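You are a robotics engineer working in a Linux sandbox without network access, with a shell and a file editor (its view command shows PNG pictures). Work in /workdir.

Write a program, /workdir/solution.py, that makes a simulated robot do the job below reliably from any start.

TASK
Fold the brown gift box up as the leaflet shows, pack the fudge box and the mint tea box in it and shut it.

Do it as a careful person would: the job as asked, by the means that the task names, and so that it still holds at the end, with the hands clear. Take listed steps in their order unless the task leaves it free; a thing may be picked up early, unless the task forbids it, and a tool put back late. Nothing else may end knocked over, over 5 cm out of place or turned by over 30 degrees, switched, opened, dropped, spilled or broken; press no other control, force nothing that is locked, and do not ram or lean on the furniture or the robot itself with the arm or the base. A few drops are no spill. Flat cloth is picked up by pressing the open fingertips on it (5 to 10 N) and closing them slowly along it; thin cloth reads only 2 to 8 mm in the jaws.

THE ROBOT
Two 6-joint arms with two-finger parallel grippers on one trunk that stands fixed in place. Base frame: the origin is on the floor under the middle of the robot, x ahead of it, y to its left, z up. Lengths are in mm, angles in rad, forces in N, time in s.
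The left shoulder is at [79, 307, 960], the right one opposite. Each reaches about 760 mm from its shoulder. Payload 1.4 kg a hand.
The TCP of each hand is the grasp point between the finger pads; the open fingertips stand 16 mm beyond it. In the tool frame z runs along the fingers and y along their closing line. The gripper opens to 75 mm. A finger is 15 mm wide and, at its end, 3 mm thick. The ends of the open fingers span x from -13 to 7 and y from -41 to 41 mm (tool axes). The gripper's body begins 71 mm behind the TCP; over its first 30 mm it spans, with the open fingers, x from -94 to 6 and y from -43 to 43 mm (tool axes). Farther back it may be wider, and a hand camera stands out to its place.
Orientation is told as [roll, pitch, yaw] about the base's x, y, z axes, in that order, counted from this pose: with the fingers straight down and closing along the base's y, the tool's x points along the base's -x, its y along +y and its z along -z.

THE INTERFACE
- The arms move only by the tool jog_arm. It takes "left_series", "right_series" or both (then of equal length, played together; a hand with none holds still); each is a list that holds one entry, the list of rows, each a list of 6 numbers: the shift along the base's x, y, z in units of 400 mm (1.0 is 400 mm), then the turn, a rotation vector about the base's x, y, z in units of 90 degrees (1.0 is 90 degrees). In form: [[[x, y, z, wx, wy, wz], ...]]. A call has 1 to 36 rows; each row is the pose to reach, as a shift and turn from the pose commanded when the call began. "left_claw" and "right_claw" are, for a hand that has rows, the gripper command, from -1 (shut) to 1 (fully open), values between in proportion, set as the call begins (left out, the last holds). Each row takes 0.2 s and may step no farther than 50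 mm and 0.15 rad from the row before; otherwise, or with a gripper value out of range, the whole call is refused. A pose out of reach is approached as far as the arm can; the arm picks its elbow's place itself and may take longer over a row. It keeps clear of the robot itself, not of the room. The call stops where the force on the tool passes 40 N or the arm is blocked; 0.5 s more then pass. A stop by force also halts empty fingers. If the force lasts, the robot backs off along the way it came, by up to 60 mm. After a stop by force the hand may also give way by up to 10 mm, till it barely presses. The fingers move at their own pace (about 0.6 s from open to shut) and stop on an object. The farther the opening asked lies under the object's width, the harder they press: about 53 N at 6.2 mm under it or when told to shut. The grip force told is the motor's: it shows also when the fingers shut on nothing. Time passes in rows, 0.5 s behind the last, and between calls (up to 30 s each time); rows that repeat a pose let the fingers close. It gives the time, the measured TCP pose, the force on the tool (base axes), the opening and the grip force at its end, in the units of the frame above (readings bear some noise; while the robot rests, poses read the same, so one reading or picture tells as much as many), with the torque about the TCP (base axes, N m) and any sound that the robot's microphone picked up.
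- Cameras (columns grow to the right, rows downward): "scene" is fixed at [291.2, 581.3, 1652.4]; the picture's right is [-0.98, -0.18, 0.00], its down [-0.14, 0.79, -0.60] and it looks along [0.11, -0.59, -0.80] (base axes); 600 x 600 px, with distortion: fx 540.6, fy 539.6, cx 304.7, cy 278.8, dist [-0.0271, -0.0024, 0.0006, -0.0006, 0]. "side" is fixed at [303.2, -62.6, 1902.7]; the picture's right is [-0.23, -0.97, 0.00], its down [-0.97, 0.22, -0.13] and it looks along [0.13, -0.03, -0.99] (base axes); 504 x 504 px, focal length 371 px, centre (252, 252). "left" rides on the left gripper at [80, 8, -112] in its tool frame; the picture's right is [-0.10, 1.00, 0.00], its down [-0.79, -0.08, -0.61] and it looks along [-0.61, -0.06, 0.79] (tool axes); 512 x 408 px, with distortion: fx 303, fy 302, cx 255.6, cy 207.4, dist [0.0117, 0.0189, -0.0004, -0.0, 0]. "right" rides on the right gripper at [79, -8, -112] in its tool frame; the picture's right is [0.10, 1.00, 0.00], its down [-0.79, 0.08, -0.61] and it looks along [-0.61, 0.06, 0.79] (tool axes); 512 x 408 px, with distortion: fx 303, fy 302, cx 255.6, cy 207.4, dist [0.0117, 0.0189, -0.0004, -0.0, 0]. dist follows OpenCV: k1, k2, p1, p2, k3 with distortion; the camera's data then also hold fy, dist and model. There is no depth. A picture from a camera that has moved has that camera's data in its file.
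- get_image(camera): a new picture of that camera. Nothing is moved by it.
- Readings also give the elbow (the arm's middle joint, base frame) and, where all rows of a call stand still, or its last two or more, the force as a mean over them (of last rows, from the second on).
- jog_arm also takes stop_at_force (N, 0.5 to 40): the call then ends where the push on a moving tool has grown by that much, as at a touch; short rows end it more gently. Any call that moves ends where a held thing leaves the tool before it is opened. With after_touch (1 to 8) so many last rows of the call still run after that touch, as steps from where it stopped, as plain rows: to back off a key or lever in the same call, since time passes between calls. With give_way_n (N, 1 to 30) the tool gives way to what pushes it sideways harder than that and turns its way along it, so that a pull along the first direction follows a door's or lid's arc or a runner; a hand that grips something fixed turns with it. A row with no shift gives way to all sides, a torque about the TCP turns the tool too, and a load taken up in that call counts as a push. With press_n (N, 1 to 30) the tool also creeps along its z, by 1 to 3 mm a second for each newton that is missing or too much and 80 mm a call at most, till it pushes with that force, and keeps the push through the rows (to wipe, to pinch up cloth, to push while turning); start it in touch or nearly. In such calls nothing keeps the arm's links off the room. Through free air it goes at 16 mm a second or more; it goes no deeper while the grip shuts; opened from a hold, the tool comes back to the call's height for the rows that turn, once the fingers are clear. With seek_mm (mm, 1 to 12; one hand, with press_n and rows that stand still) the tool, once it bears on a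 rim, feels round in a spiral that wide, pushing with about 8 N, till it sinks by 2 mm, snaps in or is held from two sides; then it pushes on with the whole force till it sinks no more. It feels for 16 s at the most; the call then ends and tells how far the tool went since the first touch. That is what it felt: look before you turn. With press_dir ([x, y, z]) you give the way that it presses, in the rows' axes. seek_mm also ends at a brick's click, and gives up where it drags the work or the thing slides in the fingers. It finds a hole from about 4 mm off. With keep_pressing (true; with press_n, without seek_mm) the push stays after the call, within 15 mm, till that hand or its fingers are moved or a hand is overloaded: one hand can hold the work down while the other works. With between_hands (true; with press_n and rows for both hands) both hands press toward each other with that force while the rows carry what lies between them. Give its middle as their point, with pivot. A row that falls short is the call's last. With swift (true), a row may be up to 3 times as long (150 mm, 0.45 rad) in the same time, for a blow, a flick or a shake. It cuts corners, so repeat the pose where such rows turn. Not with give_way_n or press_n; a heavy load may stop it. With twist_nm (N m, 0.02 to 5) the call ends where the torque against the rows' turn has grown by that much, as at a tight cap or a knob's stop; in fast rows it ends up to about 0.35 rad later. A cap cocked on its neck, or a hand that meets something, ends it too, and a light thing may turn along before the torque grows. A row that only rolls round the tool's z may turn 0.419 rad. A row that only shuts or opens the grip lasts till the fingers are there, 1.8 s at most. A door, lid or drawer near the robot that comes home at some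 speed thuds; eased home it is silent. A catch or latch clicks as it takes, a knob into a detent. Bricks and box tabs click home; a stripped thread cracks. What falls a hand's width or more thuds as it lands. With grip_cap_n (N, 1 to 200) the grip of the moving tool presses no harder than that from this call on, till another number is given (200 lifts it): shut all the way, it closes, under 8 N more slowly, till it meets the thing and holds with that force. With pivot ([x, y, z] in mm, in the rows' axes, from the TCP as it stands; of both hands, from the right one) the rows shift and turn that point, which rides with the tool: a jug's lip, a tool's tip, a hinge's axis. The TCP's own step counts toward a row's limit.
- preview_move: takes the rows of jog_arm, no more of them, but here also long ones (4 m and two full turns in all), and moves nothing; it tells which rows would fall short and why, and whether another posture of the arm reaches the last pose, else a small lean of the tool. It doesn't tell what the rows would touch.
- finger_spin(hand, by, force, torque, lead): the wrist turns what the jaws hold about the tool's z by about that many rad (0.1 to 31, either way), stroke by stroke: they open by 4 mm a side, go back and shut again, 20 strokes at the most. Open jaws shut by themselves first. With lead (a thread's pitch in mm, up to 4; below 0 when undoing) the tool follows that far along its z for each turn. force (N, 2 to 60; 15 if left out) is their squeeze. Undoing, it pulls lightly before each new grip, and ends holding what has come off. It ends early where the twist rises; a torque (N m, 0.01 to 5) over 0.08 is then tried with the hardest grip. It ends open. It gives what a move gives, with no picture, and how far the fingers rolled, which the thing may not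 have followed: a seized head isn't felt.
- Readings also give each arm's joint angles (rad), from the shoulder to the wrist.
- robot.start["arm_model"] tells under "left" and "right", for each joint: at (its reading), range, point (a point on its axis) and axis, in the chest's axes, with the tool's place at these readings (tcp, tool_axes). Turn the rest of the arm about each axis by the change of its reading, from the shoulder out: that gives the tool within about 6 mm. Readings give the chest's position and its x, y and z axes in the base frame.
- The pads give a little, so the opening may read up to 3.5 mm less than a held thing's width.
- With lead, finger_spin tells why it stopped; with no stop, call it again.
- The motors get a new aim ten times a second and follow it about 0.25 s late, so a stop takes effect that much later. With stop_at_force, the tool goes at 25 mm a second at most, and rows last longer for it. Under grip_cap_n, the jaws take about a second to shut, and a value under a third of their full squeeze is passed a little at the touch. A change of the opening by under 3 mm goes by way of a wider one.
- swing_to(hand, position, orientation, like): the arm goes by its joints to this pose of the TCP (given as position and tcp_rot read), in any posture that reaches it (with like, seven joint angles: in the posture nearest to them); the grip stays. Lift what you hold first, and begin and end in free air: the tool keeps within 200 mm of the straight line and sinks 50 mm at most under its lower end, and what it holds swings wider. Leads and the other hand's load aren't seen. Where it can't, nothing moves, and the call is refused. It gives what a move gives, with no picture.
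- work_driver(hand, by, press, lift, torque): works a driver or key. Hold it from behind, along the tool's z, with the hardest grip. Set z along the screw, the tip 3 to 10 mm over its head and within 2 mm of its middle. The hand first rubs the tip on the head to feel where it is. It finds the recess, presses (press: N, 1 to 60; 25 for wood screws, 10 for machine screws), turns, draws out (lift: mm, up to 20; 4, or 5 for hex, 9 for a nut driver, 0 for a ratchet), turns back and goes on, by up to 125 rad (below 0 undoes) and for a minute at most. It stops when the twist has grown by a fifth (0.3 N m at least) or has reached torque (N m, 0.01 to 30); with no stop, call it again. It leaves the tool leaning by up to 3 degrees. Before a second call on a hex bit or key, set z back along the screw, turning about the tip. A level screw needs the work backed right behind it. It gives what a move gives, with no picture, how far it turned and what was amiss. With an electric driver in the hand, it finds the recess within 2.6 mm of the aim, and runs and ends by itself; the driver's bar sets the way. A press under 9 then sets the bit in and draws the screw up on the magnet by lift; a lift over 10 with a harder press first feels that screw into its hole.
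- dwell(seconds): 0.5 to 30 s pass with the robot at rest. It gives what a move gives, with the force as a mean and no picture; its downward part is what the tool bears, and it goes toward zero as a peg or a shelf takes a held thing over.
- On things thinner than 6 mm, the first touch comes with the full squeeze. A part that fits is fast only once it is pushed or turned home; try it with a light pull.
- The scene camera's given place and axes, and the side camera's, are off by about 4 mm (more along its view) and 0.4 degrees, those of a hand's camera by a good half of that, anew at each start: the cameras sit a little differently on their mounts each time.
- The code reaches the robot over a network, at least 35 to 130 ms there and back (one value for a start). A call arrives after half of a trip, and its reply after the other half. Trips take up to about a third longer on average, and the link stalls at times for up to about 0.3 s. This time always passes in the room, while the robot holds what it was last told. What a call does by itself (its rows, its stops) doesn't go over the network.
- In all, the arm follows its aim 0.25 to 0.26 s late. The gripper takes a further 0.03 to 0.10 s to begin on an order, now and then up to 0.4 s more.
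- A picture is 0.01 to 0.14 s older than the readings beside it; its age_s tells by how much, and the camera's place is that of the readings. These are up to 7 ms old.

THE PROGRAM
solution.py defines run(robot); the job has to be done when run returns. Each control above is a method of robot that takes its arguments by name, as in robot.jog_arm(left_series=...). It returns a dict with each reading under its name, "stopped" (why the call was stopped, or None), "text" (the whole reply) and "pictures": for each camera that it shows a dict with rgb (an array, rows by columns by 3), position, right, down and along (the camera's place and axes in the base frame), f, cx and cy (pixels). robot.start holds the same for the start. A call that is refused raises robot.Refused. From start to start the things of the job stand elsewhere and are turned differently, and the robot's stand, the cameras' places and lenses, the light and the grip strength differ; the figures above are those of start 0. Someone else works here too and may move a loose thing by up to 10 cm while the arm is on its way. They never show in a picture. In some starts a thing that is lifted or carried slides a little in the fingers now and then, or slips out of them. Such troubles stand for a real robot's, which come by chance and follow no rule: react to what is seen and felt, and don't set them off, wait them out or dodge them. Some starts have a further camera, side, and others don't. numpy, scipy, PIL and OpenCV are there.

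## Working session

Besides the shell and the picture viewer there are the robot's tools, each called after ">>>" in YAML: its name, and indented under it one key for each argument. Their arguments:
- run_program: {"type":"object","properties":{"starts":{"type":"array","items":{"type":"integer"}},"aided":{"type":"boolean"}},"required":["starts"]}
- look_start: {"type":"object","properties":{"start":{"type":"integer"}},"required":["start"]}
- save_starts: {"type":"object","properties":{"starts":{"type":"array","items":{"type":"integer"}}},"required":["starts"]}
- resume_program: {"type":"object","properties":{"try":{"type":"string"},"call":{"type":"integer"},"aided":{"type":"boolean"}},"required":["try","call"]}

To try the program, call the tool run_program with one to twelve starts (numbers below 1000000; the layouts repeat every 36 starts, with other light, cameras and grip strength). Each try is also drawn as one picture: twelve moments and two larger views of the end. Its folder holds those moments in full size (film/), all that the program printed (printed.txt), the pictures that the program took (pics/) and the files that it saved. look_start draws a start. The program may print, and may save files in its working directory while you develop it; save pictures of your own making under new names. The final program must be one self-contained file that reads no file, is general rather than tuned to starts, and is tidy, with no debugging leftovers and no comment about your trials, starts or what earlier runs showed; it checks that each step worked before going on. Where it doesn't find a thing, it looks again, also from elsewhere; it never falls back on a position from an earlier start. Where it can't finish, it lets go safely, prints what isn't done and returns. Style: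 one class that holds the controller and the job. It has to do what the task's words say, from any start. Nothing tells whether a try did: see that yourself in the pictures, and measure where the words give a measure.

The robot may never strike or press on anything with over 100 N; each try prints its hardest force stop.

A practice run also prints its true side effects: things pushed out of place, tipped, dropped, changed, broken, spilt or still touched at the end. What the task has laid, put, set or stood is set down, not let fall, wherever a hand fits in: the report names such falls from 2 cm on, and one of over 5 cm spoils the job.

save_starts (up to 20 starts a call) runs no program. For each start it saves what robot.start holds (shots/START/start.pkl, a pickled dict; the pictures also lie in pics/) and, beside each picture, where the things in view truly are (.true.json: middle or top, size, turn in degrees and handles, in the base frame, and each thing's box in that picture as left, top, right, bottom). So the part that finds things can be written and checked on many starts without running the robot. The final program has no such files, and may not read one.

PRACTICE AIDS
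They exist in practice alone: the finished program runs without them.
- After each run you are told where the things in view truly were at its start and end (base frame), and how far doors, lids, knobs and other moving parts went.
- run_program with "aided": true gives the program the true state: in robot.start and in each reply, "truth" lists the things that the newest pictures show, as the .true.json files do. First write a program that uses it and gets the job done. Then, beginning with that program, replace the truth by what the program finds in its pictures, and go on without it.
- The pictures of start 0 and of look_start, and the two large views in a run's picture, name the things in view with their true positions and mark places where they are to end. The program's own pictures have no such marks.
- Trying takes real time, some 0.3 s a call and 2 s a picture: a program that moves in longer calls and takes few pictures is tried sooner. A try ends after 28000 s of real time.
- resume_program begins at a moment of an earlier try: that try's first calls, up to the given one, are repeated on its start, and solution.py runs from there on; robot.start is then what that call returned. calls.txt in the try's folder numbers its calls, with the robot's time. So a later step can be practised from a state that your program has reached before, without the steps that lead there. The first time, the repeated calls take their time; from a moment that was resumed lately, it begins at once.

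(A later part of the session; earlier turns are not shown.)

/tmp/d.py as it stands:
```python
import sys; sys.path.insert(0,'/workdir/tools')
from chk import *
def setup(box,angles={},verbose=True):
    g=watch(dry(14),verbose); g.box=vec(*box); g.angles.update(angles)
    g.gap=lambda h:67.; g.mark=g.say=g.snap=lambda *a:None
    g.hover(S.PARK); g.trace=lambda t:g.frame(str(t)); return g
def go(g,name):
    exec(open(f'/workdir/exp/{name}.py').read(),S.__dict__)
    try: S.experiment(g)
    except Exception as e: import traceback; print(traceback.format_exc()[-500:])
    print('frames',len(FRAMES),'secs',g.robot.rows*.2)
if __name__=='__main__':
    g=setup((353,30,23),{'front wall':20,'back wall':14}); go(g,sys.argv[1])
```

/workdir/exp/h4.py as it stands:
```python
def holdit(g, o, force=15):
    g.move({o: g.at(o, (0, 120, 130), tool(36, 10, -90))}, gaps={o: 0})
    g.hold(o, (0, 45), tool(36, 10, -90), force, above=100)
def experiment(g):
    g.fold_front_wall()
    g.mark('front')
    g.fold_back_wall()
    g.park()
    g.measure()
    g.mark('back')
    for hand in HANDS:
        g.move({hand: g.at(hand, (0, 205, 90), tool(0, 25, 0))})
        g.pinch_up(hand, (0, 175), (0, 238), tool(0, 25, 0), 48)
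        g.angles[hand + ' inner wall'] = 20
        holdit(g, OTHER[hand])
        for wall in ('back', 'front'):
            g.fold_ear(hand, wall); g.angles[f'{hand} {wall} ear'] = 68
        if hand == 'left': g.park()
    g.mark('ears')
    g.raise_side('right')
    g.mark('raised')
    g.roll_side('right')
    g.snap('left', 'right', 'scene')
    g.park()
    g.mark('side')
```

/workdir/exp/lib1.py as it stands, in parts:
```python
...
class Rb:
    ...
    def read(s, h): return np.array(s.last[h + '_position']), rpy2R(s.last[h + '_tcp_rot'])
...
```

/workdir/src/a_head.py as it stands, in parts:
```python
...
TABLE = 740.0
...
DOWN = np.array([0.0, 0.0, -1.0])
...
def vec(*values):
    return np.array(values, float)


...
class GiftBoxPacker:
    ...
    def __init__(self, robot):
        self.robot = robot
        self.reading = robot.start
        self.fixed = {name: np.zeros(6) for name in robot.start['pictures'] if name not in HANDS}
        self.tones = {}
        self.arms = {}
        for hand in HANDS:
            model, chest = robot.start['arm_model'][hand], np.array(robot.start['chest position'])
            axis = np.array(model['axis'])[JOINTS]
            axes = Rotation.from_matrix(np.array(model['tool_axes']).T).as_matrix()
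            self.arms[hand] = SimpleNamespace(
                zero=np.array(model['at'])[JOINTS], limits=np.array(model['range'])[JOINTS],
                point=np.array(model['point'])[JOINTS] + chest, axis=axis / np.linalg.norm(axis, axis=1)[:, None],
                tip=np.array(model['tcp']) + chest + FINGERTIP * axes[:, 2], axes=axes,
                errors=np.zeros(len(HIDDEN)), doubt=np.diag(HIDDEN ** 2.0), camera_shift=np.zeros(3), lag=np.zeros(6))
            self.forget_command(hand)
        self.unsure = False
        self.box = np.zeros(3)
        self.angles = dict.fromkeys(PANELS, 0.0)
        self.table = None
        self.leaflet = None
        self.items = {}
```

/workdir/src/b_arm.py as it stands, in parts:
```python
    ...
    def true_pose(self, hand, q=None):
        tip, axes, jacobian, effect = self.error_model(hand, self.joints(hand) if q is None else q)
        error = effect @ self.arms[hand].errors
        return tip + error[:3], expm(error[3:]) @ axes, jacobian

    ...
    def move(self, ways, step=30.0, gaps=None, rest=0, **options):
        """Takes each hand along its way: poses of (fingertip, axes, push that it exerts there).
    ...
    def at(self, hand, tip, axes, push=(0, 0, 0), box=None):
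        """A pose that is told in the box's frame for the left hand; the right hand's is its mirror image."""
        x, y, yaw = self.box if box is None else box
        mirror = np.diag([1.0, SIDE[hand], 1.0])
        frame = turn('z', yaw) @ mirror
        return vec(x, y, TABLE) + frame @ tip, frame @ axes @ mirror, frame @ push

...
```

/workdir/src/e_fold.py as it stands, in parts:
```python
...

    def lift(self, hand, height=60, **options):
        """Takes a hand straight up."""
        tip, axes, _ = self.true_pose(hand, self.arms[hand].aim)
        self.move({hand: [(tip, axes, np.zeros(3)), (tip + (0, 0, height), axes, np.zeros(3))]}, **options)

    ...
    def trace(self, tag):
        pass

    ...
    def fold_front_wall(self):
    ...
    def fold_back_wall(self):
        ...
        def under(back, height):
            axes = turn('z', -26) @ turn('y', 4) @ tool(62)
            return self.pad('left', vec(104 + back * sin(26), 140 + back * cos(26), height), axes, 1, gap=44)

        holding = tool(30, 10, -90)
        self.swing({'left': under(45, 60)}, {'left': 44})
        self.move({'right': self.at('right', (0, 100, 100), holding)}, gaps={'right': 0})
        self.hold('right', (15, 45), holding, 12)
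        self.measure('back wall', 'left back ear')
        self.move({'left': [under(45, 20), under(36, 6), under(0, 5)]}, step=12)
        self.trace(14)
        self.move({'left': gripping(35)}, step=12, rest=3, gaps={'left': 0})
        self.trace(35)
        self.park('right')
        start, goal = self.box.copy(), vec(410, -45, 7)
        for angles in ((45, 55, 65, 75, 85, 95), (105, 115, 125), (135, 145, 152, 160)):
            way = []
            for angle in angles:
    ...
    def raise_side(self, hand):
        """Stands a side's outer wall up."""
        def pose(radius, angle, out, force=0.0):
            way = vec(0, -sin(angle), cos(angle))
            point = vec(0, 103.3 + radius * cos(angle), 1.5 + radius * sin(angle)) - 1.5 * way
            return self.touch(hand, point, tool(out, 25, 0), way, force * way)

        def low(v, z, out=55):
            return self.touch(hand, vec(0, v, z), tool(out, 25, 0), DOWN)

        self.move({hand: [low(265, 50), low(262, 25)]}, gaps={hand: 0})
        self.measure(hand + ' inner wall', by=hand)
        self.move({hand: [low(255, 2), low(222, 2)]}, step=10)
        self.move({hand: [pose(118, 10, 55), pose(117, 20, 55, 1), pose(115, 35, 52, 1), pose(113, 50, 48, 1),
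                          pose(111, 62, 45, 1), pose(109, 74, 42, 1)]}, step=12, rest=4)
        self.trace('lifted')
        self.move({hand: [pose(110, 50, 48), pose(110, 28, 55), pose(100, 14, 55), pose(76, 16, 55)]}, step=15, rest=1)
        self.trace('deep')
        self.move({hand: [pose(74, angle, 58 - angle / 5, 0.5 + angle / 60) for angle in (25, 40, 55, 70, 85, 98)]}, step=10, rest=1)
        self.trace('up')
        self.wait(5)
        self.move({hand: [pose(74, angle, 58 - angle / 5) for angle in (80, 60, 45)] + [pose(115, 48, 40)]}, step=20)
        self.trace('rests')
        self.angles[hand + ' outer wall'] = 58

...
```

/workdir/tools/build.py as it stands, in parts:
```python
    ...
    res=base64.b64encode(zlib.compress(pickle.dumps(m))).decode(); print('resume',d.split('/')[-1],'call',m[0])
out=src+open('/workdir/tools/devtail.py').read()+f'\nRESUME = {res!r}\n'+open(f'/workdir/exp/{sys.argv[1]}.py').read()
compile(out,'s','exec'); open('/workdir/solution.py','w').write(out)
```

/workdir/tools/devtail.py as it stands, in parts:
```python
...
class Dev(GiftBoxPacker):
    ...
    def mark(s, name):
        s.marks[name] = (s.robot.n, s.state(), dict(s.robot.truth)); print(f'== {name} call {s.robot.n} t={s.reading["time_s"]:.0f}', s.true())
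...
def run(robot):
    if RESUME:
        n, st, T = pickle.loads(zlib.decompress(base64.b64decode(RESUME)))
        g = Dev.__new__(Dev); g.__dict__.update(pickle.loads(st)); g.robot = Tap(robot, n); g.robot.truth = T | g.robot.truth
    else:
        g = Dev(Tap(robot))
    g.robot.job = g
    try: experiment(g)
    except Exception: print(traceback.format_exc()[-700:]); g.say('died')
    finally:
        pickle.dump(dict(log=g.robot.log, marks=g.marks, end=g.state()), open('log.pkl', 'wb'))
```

>>> resume_program:
  try: "030_start14"
  call: 97
  aided: true

```text
start 14: the program ran to its end; ended at 175 s after 23 calls; force stops 1, the hardest at 40 N; side effects: welcome box is still touched; picture: runs/035_start14/film.png
truly, at the start (base frame, mm): brown gift box middle [305.0, -44.0, 741.0], turned -75.0 degrees; fudge box middle [209.0, 333.0, 750.0], turned -4.0 degrees; brown gift box inside top [309.0, -43.0, 743.0], turned -75.0 degrees; mint tea box middle [247.0, -374.0, 750.0], turned 145.0 degrees; brown gift box left outer wall middle [268.0, 87.0, 741.0], turned to 0.0 degrees (shut 90.0, open 0.0); brown gift box left back ear middle [362.0, 105.0, 741.0], turned to 0.0 degrees (shut 90.0, open 0.0); brown gift box left wall top middle [259.0, 122.0, 741.0], turned to 0.0 degrees (shut 90.0, open 0.0); brown gift box left inner wall middle [249.0, 156.0, 741.0], turned to 0.0 degrees (shut 90.0, open 0.0); brown gift box back wall middle [398.0, -18.0, 741.0], turned to -0.0 degrees (shut 90.0, open 0.0); brown gift box left front ear middle [179.0, 55.0, 741.0], turned to -0.0 degrees (shut 90.0, open 0.0); brown gift box left lid wing middle [459.0, 119.0, 741.0], turned to 0.0 degrees (shut 90.0, open 0.0); brown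 gift box right front ear middle [247.0, -193.0, 741.0], turned to -0.0 degrees (shut 90.0, open 0.0); brown gift box right outer wall middle [341.0, -175.0, 741.0], turned to 0.0 degrees (shut 90.0, open 0.0); brown gift box right wall top middle [351.0, -210.0, 741.0], turned to 0.0 degrees (shut 90.0, open 0.0); brown gift box front wall middle [212.0, -70.0, 741.0], turned to 0.0 degrees (shut 90.0, open 0.0); brown gift box lid middle [489.0, 7.0, 741.0], turned to -0.0 degrees (shut 90.0, open 0.0)
truly, at the end (base frame, mm): brown gift box middle [354.0, 30.0, 741.0], turned -68.0 degrees; fudge box middle [209.0, 333.0, 750.0], turned -4.0 degrees; brown gift box inside top [358.0, 32.0, 743.0], turned -68.0 degrees; mint tea box middle [247.0, -374.0, 750.0], turned 145.0 degrees; brown gift box left back ear middle [392.0, 185.0, 752.0], turned to 5.3 degrees (shut 90.0, open 0.0); brown gift box right outer wall middle [406.0, -96.0, 742.0], turned to 0.1 degrees (shut 90.0, open 0.0); brown gift box left lid wing middle [485.0, 210.0, 771.0], turned to -0.3 degrees (shut 90.0, open 0.0); brown gift box front wall middle [293.0, 5.0, 774.0], turned to 85.4 degrees (shut 90.0, open 0.0); brown gift box back wall middle [443.0, 67.0, 749.0], turned to 13.9 degrees (shut 90.0, open 0.0); brown gift box left outer wall middle [302.0, 156.0, 742.0], turned to 0.0 degrees (shut 90.0, open 0.0); brown gift box left wall top middle [289.0, 189.0, 742.0], turned to 0.5 degrees (shut 90.0, open 0.0); brown gift box right back ear middle [491.0, -53.0, 749.0], turned to 0.1 degrees (shut 90.0, open 0.0); brown gift box right front ear middle [336.0, -116.0, 772.0], turned to -11.5 degrees (shut 90.0, open 0.0); brown gift box right wall top middle [420.0, -129.0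, 742.0], turned to -0.2 degrees (shut 90.0, open 0.0); brown gift box left inner wall middle [275.0, 221.0, 742.0], turned to 0.1 degrees (shut 90.0, open 0.0); brown gift box right inner wall middle [433.0, -161.0, 742.0], turned to 0.2 degrees (shut 90.0, open 0.0)
truly, parts that move: brown gift box left outer wall turns from 90 (shut) to 0 (open) degrees: 0 at the start, 0 to 0 on the way, 0 at the end; brown gift box left back ear turns from 90 (shut) to 0 (open) degrees: 0 at the start, 0 to 5.3 on the way, 5.3 at the end; brown gift box left wall top turns from 90 (shut) to 0 (open) degrees: 0 at the start, 0 to 0.5 on the way, 0.5 at the end; brown gift box left inner wall turns from 90 (shut) to 0 (open) degrees: 0 at the start, 0 to 0.2 on the way, 0.1 at the end; brown gift box back wall turns from 90 (shut) to 0 (open) degrees: -0 at the start, -0 to 13.9 on the way, 13.9 at the end; brown gift box left front ear turns from 90 (shut) to 0 (open) degrees: -0 at the start, -27.1 to -0 on the way, -11.5 at the end; brown gift box left lid wing turns from 90 (shut) to 0 (open) degrees: 0 at the start, -0.3 to 0 on the way, -0.3 at the end; brown gift box right front ear turns from 90 (shut) to 0 (open) degrees: -0 at the start, -27.1 to 0.1 on the way, -11.5 at the end
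#104 EST 0.73 [352.   32.1  22.2] d[-2.3 -0.3 -0.7] frwa=32 | bawa=13 frwa=32 Lbaea=5 box[353, 28, 741]23/0
#106 50 R[-102   56   37] e[11 -2  2] a2 F[-1  1 -2] g0.1 | bawa=13 frwa=62 Lbaea=5 box[353, 28, 742]23/0
#107 90 R[-64  57  47] e[4 2 3] a1 F[-6  1  1] g0.1 | bawa=13 frwa=97 Lbaea=5 box[353, 28, 741]23/0
#108 146 R[-32  56  32] e[-3  6  2] a1 F[-11   2  14] g0.1 | bawa=13 frwa=143 Lbaea=5 Lfrea=-16 Rfrea=-16 box[353, 28, 741]23/0
== front call 111 t=162 bawa=14 frwa=86 Lbaea=5 Lfrea=-12 Rfrea=-12 box[355, 29, 756]23/13
#119 EST 0.86 [353.7  34.1  22.2] d[ 1.7  2.  -0. ] bawa=13 Lbaea=6 | bawa=14 frwa=85 Lbaea=5 Lfrea=-12 Rfrea=-12 box[354, 30, 741]22/0
   #120 NOTE ['stopped in row 9 (left hand): the force on the tool passed its limit at 40 N (the readings are from after the stop); the commanded pose is now the measured one']
f.move({'left': [under(45, 20), under(36, 6), under(0, 5)]}, step=12)
    ~~~~~~~~~^^^^^^^^^^^^^^^^^^^^^^^^^^^^^^^^^^^^^^^^^^^^^^^^^^^^^^^^^^^^^^^
  File "solution.py", line 238, in move
    self.play({hand: path + path[-1:] * rest for hand, path in paths.items()}, gaps, **options)
    ~~~~~~~~~^^^^^^^^^^^^^^^^^^^^^^^^^^^^^^^^^^^^^^^^^^^^^^^^^^^^^^^^^^^^^^^^^^^^^^^^^^^^^^^^^^
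  File "solution.py", line 306, in play
    raise RuntimeError(f'the arms stopped: {self.reading["stopped"] or "out of reach"}')
RuntimeError: the arms stopped: stopped in row 9 (left hand): the force on the tool passed its limit at 40 N (the readings are from after the stop); the commanded pose is now the measured one

#120 died L[ 97 139  24] e[0 0 0] a0 F[-2  1  0] g44.2 R[15 43 11] e[0 0 0] a0 F[-1  1  4] g0.1 | bawa=14 frwa=85 Lbaea=5 Lfrea=-12 Rfrea=-12 box[354, 30, 741]22/0
```

```bash
cd /workdir && cat > tools/p.sh <<'E'
#!/bin/bash
# p.sh [from] [to] : printed lines of the newest run
d=$(ls -d /workdir/runs/* | tail -1); sed -n "${1:-1},${2:-30}p" $d/printed.txt | cut -c1-${3:-200}
E
chmod +x tools/p.sh; tools/p.sh 1 34
```

```text
#104 EST 0.73 [352.   32.1  22.2] d[-2.3 -0.3 -0.7] frwa=32 | bawa=13 frwa=32 Lbaea=5 box[353, 28, 741]23/0
#106 50 R[-102   56   37] e[11 -2  2] a2 F[-1  1 -2] g0.1 | bawa=13 frwa=62 Lbaea=5 box[353, 28, 742]23/0
#107 90 R[-64  57  47] e[4 2 3] a1 F[-6  1  1] g0.1 | bawa=13 frwa=97 Lbaea=5 box[353, 28, 741]23/0
#108 146 R[-32  56  32] e[-3  6  2] a1 F[-11   2  14] g0.1 | bawa=13 frwa=143 Lbaea=5 Lfrea=-16 Rfrea=-16 box[353, 28, 741]23/0
== front call 111 t=162 bawa=14 frwa=86 Lbaea=5 Lfrea=-12 Rfrea=-12 box[355, 29, 756]23/13
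#119 EST 0.86 [353.7  34.1  22.2] d[ 1.7  2.  -0. ] bawa=13 Lbaea=6 | bawa=14 frwa=85 Lbaea=5 Lfrea=-12 Rfrea=-12 box[354, 30, 741]22/0
   #120 NOTE ['stopped in row 9 (left hand): the force on the tool passed its limit at 40 N (the readings are from after the stop); the commanded pose is now the measured one']
f.move({'left': [under(45, 20), under(36, 6), under(0, 5)]}, step=12)
    ~~~~~~~~~^^^^^^^^^^^^^^^^^^^^^^^^^^^^^^^^^^^^^^^^^^^^^^^^^^^^^^^^^^^^^^^
  File "solution.py", line 238, in move
    self.play({hand: path + path[-1:] * rest for hand, path in paths.items()}, gaps, **options)
    ~~~~~~~~~^^^^^^^^^^^^^^^^^^^^^^^^^^^^^^^^^^^^^^^^^^^^^^^^^^^^^^^^^^^^^^^^^^^^^^^^^^^^^^^^^^
  File "solution.py", line 306, in play
    raise RuntimeError(f'the arms stopped: {self.reading["stopped"] or "out of reach"}')
RuntimeError: the arms stopped: stopped in row 9 (left hand): the force on the tool passed its limit at 40 N (the readings are from after the stop); the commanded pose is now the measured one

#120 died L[ 97 139  24] e[0 0 0] a0 F[-2  1  0] g44.2 R[15 43 11] e[0 0 0] a0 F[-1  1  4] g0.1 | bawa=14 frwa=85 Lbaea=5 Lfrea=-12 Rfrea=-12 box[354, 30, 741]22/0
```

```bash
cd /workdir && python3 - <<'E'
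s=open('src/a_head.py').read()
s=s.replace("camera_shift=np.zeros(3), lag=np.zeros(6))","camera_shift=np.zeros(3),\n                lag=np.zeros(6), rise=0.0)")
open('src/a_head.py','w').write(s)
s=open('src/b_arm.py').read()
s=s.replace("return vec(x, y, TABLE) + frame @ tip,","return vec(x, y, TABLE + self.arms[hand].rise) + frame @ tip,")
open('src/b_arm.py','w').write(s)
s=open('src/e_fold.py').read()
s=s.replace('''    def lift(self, hand''','''    def feel_table(self, hand, pose):
        """Goes to a pose in which a finger should just touch the table, presses lightly and learns where it does."""
        tip, axes, _ = pose
        self.move({hand: [(tip + (0, 0, 10), axes, np.zeros(3)), pose, (tip, axes, 6 * DOWN)]}, step=12, rest=1)
        self.arms[hand].rise += np.clip(self.true_pose(hand)[0][2] - tip[2], -8, 8)
        self.trace(f'felt {self.arms[hand].rise:.1f}')

    def lift(self, hand''')
s=s.replace("self.move({'left': [under(45, 20), under(36, 6), under(0, 5)]}, step=12)","self.feel_table('left', under(42, 2.5))\n        self.move({'left': [under(42, 9), under(30, 7.5), under(0, 8)]}, step=12)")
s=s.replace("self.move({hand: [low(255, 2), low(222, 2)]}, step=10)","self.feel_table(hand, low(258, 0))\n        self.move({hand: [low(258, 7), low(245, 6), low(222, 6)]}, step=10)")
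open('src/e_fold.py','w').write(s)
s=open('tools/devtail.py').read()
s=s.replace("    g.robot.job = g\n","    g.robot.job = g\n    for a in g.arms.values(): a.__dict__.setdefault('rise', 0.0)\n")
open('tools/devtail.py','w').write(s)
s=open('exp/h4.py').read()
s=s.replace("    g.fold_front_wall()\n    g.mark('front')\n","")
open('exp/h5.py','w').write(s)
E
python3 /tmp/d.py h4 | tail -1;  python3 tools/build.py h5 035 front
```

```text
frames 43 secs 217.60000000000002
resume 035_start14 call 111
```

>>> resume_program:
  try: "035_start14"
  call: 111
  aided: true

```text
start 14: the program ran to its end; ended at 377 s after 105 calls; force stops 0; side effects: none; picture: runs/036_start14/film.png
truly, at the start (base frame, mm): brown gift box middle [305.0, -44.0, 741.0], turned -75.0 degrees; fudge box middle [209.0, 333.0, 750.0], turned -4.0 degrees; brown gift box inside top [309.0, -43.0, 743.0], turned -75.0 degrees; mint tea box middle [247.0, -374.0, 750.0], turned 145.0 degrees; brown gift box left outer wall middle [268.0, 87.0, 741.0], turned to 0.0 degrees (shut 90.0, open 0.0); brown gift box left back ear middle [362.0, 105.0, 741.0], turned to 0.0 degrees (shut 90.0, open 0.0); brown gift box left wall top middle [259.0, 122.0, 741.0], turned to 0.0 degrees (shut 90.0, open 0.0); brown gift box left inner wall middle [249.0, 156.0, 741.0], turned to 0.0 degrees (shut 90.0, open 0.0); brown gift box back wall middle [398.0, -18.0, 741.0], turned to -0.0 degrees (shut 90.0, open 0.0); brown gift box left front ear middle [179.0, 55.0, 741.0], turned to -0.0 degrees (shut 90.0, open 0.0); brown gift box left lid wing middle [459.0, 119.0, 741.0], turned to 0.0 degrees (shut 90.0, open 0.0); brown gift box right front ear middle [247.0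, -193.0, 741.0], turned to -0.0 degrees (shut 90.0, open 0.0); brown gift box right outer wall middle [341.0, -175.0, 741.0], turned to 0.0 degrees (shut 90.0, open 0.0); brown gift box right wall top middle [351.0, -210.0, 741.0], turned to 0.0 degrees (shut 90.0, open 0.0); brown gift box front wall middle [212.0, -70.0, 741.0], turned to 0.0 degrees (shut 90.0, open 0.0); brown gift box lid middle [489.0, 7.0, 741.0], turned to -0.0 degrees (shut 90.0, open 0.0)
truly, at the end (base frame, mm): brown gift box middle [426.0, 4.0, 741.0], turned -93.0 degrees; fudge box middle [209.0, 333.0, 750.0], turned -4.0 degrees; brown gift box inside top [430.0, 4.0, 743.0], turned -93.0 degrees; mint tea box middle [247.0, -374.0, 750.0], turned 145.0 degrees; brown gift box right inner wall middle [419.0, -132.0, 826.0], turned to 59.1 degrees (shut 90.0, open 0.0); brown gift box left inner wall middle [438.0, 209.0, 753.0], turned to 19.4 degrees (shut 90.0, open 0.0); brown gift box right wall top middle [418.0, -144.0, 794.0], turned to 6.0 degrees (shut 90.0, open 0.0); box leaflet middle [629.0, -363.0, 873.0], turned -96.0 degrees; brown gift box left wall top middle [436.0, 175.0, 742.0], turned to 0.6 degrees (shut 90.0, open 0.0); brown gift box right lid wing middle [527.0, -119.0, 862.0], turned to 0.0 degrees (shut 90.0, open 0.0); brown gift box left front ear middle [362.0, 136.0, 772.0], turned to 5.5 degrees (shut 90.0, open 0.0); brown gift box right outer wall middle [419.0, -121.0, 766.0], turned to 49.3 degrees (shut 90.0, open 0.0); brown gift box right front ear middle [372.0, -102.0, 780.0], turned to 72.5 degrees (shut 90.0, open 0.0); brown gift box right back ear middle [469.0, -108.0, 780.0], turned to 71.2 degrees (shut 90.0, open 0.0); brown gift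 box left lid wing middle [540.0, 114.0, 862.0], turned to 1.1 degrees (shut 90.0, open 0.0); brown gift box left outer wall middle [434.0, 140.0, 742.0], turned to 0.0 degrees (shut 90.0, open 0.0)
truly, parts that move: brown gift box left outer wall turns from 90 (shut) to 0 (open) degrees: 0 at the start, -0.2 to 3.2 on the way, 0 at the end; brown gift box left back ear turns from 90 (shut) to 0 (open) degrees: 0 at the start, -16 to 118 on the way, 66.2 at the end; brown gift box left wall top turns from 90 (shut) to 0 (open) degrees: 0 at the start, 0 to 2.9 on the way, 0.6 at the end; brown gift box left inner wall turns from 90 (shut) to 0 (open) degrees: 0 at the start, 0 to 49.3 on the way, 19.4 at the end; brown gift box back wall turns from 90 (shut) to 0 (open) degrees: -0 at the start, -0 to 144.5 on the way, 70.3 at the end; brown gift box left front ear turns from 90 (shut) to 0 (open) degrees: -0 at the start, -27.9 to 22.5 on the way, 5.5 at the end; brown gift box left lid wing turns from 90 (shut) to 0 (open) degrees: 0 at the start, -0.3 to 2.8 on the way, 1.1 at the end; brown gift box right front ear turns from 90 (shut) to 0 (open) degrees: -0 at the start, -27.9 to 128 on the way, 72.5 at the end
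aised call 194 t=345 bawa=67 frwa=70 Lbaea=66 Lfrea=6 Linwa=20 Rbaea=68 Rfrea=72 Rinwa=21 Rouwa=48 box[426, 4, 741]-4/0
#198 EST 0.40 [431.3   6.5  -3.8] d[ 3.4 -1.8  0.5] Rouwa=44 Rinwa=27 | bawa=67 frwa=70 Lbaea=66 Lfrea=6 Linwa=20 Rbaea=68 Rfrea=72 Rinwa=21 Rouwa=48 box[426, 4, 741]-4/0
#200 roll 60 R[-2 94 79] e[-2  2  0] a0 F[-3  3  2] g74.6 | bawa=67 frwa=71 Lbaea=66 Lfrea=6 Linwa=19 Rbaea=102 Rfrea=104 Rinwa=44 Rouwa=95 Rwato=13 box[426, 4, 741]-4/0
#201 roll 90 R[ 1 81 66] e[ 1 -2  6] a1 F[-3  2  2] g65.5 | bawa=67 frwa=71 Lbaea=66 Lfrea=6 Linwa=19 Rbaea=106 Rfrea=108 Rinwa=60 Rouwa=96 Rwato=20 box[426, 4, 741]-4/0
#202 roll 120 R[ 4 76 64] e[ 4 -8 18] a3 F[-4  3  8] g49.6 | bawa=68 frwa=71 Lbaea=66 Lfrea=6 Linwa=19 Rbaea=105 Rfrea=107 Rinwa=78 Rouwa=96 Rwato=18 box[426, 4, 741]-3/0
#203 roll 150 R[ 4 82 65] e[ 4 -8 33] a3 F[-7  8 17] g38.6 | bawa=67 frwa=70 Lbaea=66 Lfrea=6 Linwa=19 Rbaea=94 Rfrea=96 Rinwa=98 Rouwa=92 Rwato=6 box[426, 4, 741]-3/0
#204 roll 170 R[ 4 86 65] e[  4 -11  40] a4 F[-7  7 20] g34.5 | bawa=68 frwa=70 Lbaea=66 Lfrea=6 Linwa=19 Rbaea=90 Rfrea=92 Rinwa=103 Rouwa=90 Rwato=3 box[426, 4, 741]-3/0
#205 shut R[ 3 88 65] e[  3 -12  36] a4 F[-7  4 19] g33.3 | bawa=68 frwa=70 Lbaea=66 Lfrea=6 Linwa=19 Rbaea=90 Rfrea=91 Rinwa=104 Rouwa=90 Rwato=3 box[426, 4, 741]-3/0
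#206 rock 0 8 R[ 4 88 65] e[  4 -12  37] a4 F[-7  4 27] g32.0 | bawa=68 frwa=70 Lbaea=66 Lfrea=6 Linwa=19 Rbaea=90 Rfrea=91 Rinwa=105 Rouwa=90 Rwato=3 box[426, 4, 741]-3/0
#207 rock -6 8 R[ 5 87 65] e[  5 -10  37] a5 F[-7  8 26] g32.1 | bawa=69 frwa=70 Lbaea=66 Lfrea=6 Linwa=19 Rbaea=92 Rfrea=92 Rinwa=104 Rouwa=91 Rwato=5 box[426, 4, 741]-3/0
#208 rock 8 8 R[ 4 95 65] e[ 4 -8 36] a3 F[-9  5 27] g19.9 | bawa=69 frwa=70 Lbaea=66 Lfrea=6 Linwa=19 Rbaea=90 Rfrea=90 Rinwa=107 Rouwa=90 Rwato=2 box[426, 4, 741]-3/0
#209 rock 0 16 L[ 0 46 10] e[6 3 3] a1 F[-2  1 18] g0.1 R[ 3 95 64] e[ 3 -5 36] a3 F[-7  8 34] g19.2 | bawa=69 frwa=71 Lbaea=66 Lfrea=6 Linwa=19 Rbaea=91 Rfrea=91 Rinwa=106 Rouwa=91 Rwato=5 box[426, 4, 741]-3/0
#211 open R[ 9 89 65] e[  9 -11  37] a3 F[-5  4 16] g30.5 | bawa=70 frwa=71 Lbaea=66 Lfrea=6 Linwa=19 Rbaea=93 Rfrea=93 Rinwa=99 Rouwa=91 Rwato=11 box[426, 4, 741]-3/0
#212 free R[  6  95 112] e[ 6 -5  4] a2 F[ 0 -1  0] g30.5 | bawa=70 frwa=71 Lbaea=66 Lfrea=6 Linwa=19 Rbaea=78 Rfrea=78 Rinwa=67 Rouwa=62 Rwato=7 box[426, 4, 741]-3/0
== side call 216 t=377 bawa=70 frwa=71 Lbaea=66 Lfrea=6 Linwa=19 Rbaea=71 Rfrea=72 Rinwa=59 Rouwa=49 Rwato=6 box[426, 4, 741]-3/0
```

```bash
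cd /workdir && tools/p.sh 1 34
```

```text
#119 EST 0.86 [353.7  33.9  22.3] d[1.7 1.8 0.1] bawa=13 Lbaea=6 | bawa=14 frwa=86 Lbaea=5 Lfrea=-12 Rfrea=-12 box[354, 30, 741]22/0
#120 felt 1.4 L[119 170  22] e[0 2 1] a1 F[-2  1  7] g43.9 | bawa=14 frwa=86 Lbaea=5 Lfrea=-12 Rfrea=-12 box[354, 30, 741]22/0
#121 14 L[ 95 134  24] e[-6  4 -4] a1 F[ 4  0 -2] g44.3 | bawa=14 frwa=86 Lbaea=5 Lfrea=-12 Rfrea=-12 box[354, 30, 741]22/0
#122 35 L[ 85 139  25] e[-10   0  -6] a3 F[ 0 -2 -1] g2.1 | bawa=33 frwa=86 Lbaea=7 Lfrea=-12 Rfrea=-12 box[352, 30, 741]25/0
#124 95 L[ 48 141  40] e[-12   1  -3] a4 F[0 1 0] g2.1 | bawa=88 frwa=85 Lbaea=-4 Lfrea=-12 Louwa=3 Rfrea=-12 box[375, -10, 750]19/4
#125 125 L[ 38 139  37] e[-5 -1 -1] a2 F[-1 -1  2] g2.1 R[-64 261 189] e[-2  0 -1] a0 F[-1 -1 -2] g0.0 | bawa=121 frwa=85 Lbaea=-5 Lfrea=-12 Louwa=3 Rfrea=-12 box[398, -44, 749]5/4
#126 160 L[ 24 123  52] e[ -6 -14  22] a6 F[-1  3  8] g2.3 R[-64 261 189] e[-2  1 -1] a0 F[ 0  1 -1] g0.0 | bawa=144 frwa=85 Lbaea=-14 Lfrea=-12 Louwa=3 Rbaea=-12 Rfrea=-12 box[386, -55, 756]-1/13
#130 75 L[ 67 195  46] e[ 1 -5  3] a2 F[ 0  1 -1] g41.9 | bawa=83 frwa=85 Lbaea=-2 Lfrea=-12 Rbaea=-19 Rfrea=-12 box[398, 2, 741]5/0
#135 EST 0.68 [400.6   6.4   4.4] d[10.6  6.4  4.4]  | bawa=83 frwa=85 Lbaea=-2 Lfrea=-12 Rbaea=-19 Rfrea=-12 box[398, 2, 741]5/0
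== back call 135 t=205 bawa=83 frwa=85 Lbaea=-2 Lfrea=-12 Rbaea=-19 Rfrea=-12 box[398, 2, 741]5/0
#141 EST 0.65 [401.5   5.4   4.1] d[ 0.9 -1.  -0.3]  | bawa=83 frwa=85 Lbaea=-2 Lfrea=-12 Rbaea=-19 Rfrea=-12 box[398, 2, 741]5/0
#143 pinched L[ -5 209   3] e[-5  2  1] a1 F[-3  1 25] g68.1 R[-48 350 187] e[-1  2 -3] a1 F[-2 -2  0] g0.0 | bawa=83 frwa=85 Lbaea=-2 Lfrea=-12 Rbaea=-19 Rfrea=-12 box[398, 5, 742]5/0
#144 rocked L[ -6 194  30] e[-6  2  3] a2 F[-2  3 27] g63.1 R[-47 350 188] e[-1  2 -2] a1 F[-2 -2 -2] g0.0 | bawa=83 frwa=85 Lbaea=-2 Lfrea=-12 Linwa=49 Lwato=3 Rbaea=-19 Rfrea=-12 box[398, 4, 742]5/0
#150 half L[  9 125  29] e[-13  -3  -3] a3 F[ 3  1 -3] g0.1 | bawa=89 frwa=85 Lbaea=76 Lfrea=-12 Linwa=20 Rbaea=-8 Rfrea=-12 box[399, 7, 741]5/0
#151 ear L[20 84 36] e[-1 -3  4] a1 F[-2  2  0] g0.1 | bawa=80 frwa=85 Lbaea=118 Lfrea=-12 Linwa=20 Rbaea=-8 Rfrea=-12 box[399, 7, 741]5/0
#153 left L[ 25 174  92] e[3 0 2] a1 F[ 0 -1 -2] g0.1 | bawa=80 frwa=85 Lbaea=67 Lfrea=-12 Linwa=20 Rbaea=-8 Rfrea=-12 box[399, 7, 741]5/0
#155 half L[-34 131  21] e[-14   2  -6] a3 F[-5  3  1] g0.1 | bawa=78 frwa=95 Lbaea=66 Lfrea=22 Linwa=20 Rbaea=-8 Rfrea=-12 box[412, 7, 741]-3/0
#156 ear L[-38  92  19] e[-21   1  -9] a4 F[-2  3  2] g0.1 | bawa=78 frwa=100 Lbaea=66 Lfrea=5 Linwa=20 Rbaea=-8 Rfrea=-12 box[416, 7, 741]-4/0
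#158 left L[-13 176  88] e[5 1 4] a2 F[-1 -1 -1] g0.1 | bawa=77 frwa=86 Lbaea=66 Lfrea=6 Linwa=20 Rbaea=-8 Rfrea=-12 box[420, 8, 741]-7/0
#165 EST 0.58 [422.4   9.8  -7.4] d[ 20.8   4.4 -11.5]  | bawa=77 frwa=86 Lbaea=66 Lfrea=6 Linwa=20 Rbaea=-8 Rfrea=-12 box[419, 8, 741]-7/0
#167 pinched L[-86 335 187] e[ 0  2 -3] a1 F[-3 -1 -1] g0.1 R[ -5 207   4] e[-5  1  2] a1 F[-2  1 25] g67.9 | bawa=77 frwa=86 Lbaea=66 Lfrea=6 Linwa=20 Rbaea=-8 Rfrea=-12 box[419, 5, 742]-7/0
#168 rocked L[-86 335 187] e[ 0  3 -3] a1 F[-1 -1  0] g0.1 R[ -7 194  31] e[-7  2  3] a2 F[-3  3 27] g63.0 | bawa=77 frwa=86 Lbaea=66 Lfrea=6 Linwa=20 Rbaea=-8 Rfrea=-12 Rinwa=49 Rwato=4 box[419, 6, 7
#174 half R[  8 124  28] e[-15  -4  -4] a3 F[ 2  0 -1] g0.0 | bawa=88 frwa=86 Lbaea=66 Lfrea=6 Linwa=20 Rbaea=74 Rfrea=-12 Rinwa=19 box[420, 4, 741]-7/0
#175 ear R[19 83 34] e[-3 -5  3] a1 F[-2  1  1] g0.0 | bawa=78 frwa=86 Lbaea=66 Lfrea=6 Linwa=20 Rbaea=116 Rfrea=-12 Rinwa=19 box[420, 4, 741]-7/0
#177 left R[ 25 173  93] e[4 0 3] a1 F[ 0  0 -2] g0.0 | bawa=78 frwa=86 Lbaea=66 Lfrea=6 Linwa=20 Rbaea=66 Rfrea=-12 Rinwa=19 box[420, 4, 741]-7/0
#179 half R[-26 128  24] e[-6 -2 -3] a1 F[-3  3  0] g0.0 | bawa=78 frwa=92 Lbaea=66 Lfrea=6 Linwa=20 Rbaea=66 Rfrea=60 Rinwa=19 box[426, 4, 741]-3/0
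#180 ear R[-23  87  29] e[-5 -4  1] a2 F[-1  2  1] g0.0 | bawa=78 frwa=85 Lbaea=66 Lfrea=6 Linwa=20 Rbaea=66 Rfrea=128 Rinwa=19 box[426, 4, 741]-3/0
#182 left R[-14 173  89] e[ 5 -2  5] a2 F[-1 -1 -1] g0.0 | bawa=78 frwa=84 Lbaea=66 Lfrea=6 Linwa=20 Rbaea=66 Rfrea=72 Rinwa=19 box[426, 4, 741]-3/0
== ears call 182 t=317 bawa=78 frwa=84 Lbaea=66 Lfrea=6 Linwa=20 Rbaea=66 Rfrea=72 Rinwa=19 box[426, 4, 741]-3/0
#187 EST 0.54 [427.9   8.3  -4.3] d[ 5.6 -1.5  3.1] Rinwa=19 | bawa=78 frwa=84 Lbaea=66 Lfrea=6 Linwa=20 Rbaea=66 Rfrea=72 Rinwa=19 box[426, 4, 741]-3/0
#188 felt 0.2 R[  3 260   3] e[-1  2  0] a1 F[-1  1  8] g0.0 | bawa=78 frwa=84 Lbaea=66 Lfrea=6 Linwa=20 Rbaea=66 Rfrea=72 Rinwa=19 box[426, 4, 741]-3/0
#190 lifted R[  4 136 108] e[ 1 -2  3] a1 F[-1  0  0] g0.0 | bawa=70 frwa=77 Lbaea=66 Lfrea=6 Linwa=20 Rbaea=76 Rfrea=80 Rinwa=36 Rouwa=58 Rwato=8 box[426, 4, 741]-4/0
#191 deep R[ -9 177  15] e[-4  0 -2] a1 F[0 1 1] g0.0 | bawa=70 frwa=77 Lbaea=66 Lfrea=6 Linwa=20 Rbaea=66 Rfrea=72 Rinwa=21 Rouwa=26 box[426, 4, 741]-4/0
#192 up R[  1 100  75] e[-4  2  0] a1 F[-2  5  4] g0.0 | bawa=69 frwa=75 Lbaea=66 Lfrea=6 Linwa=20 Rbaea=106 Rfrea=113 Rinwa=21 Rouwa=96 Rwato=3 box[426, 4, 741]-4/0
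```

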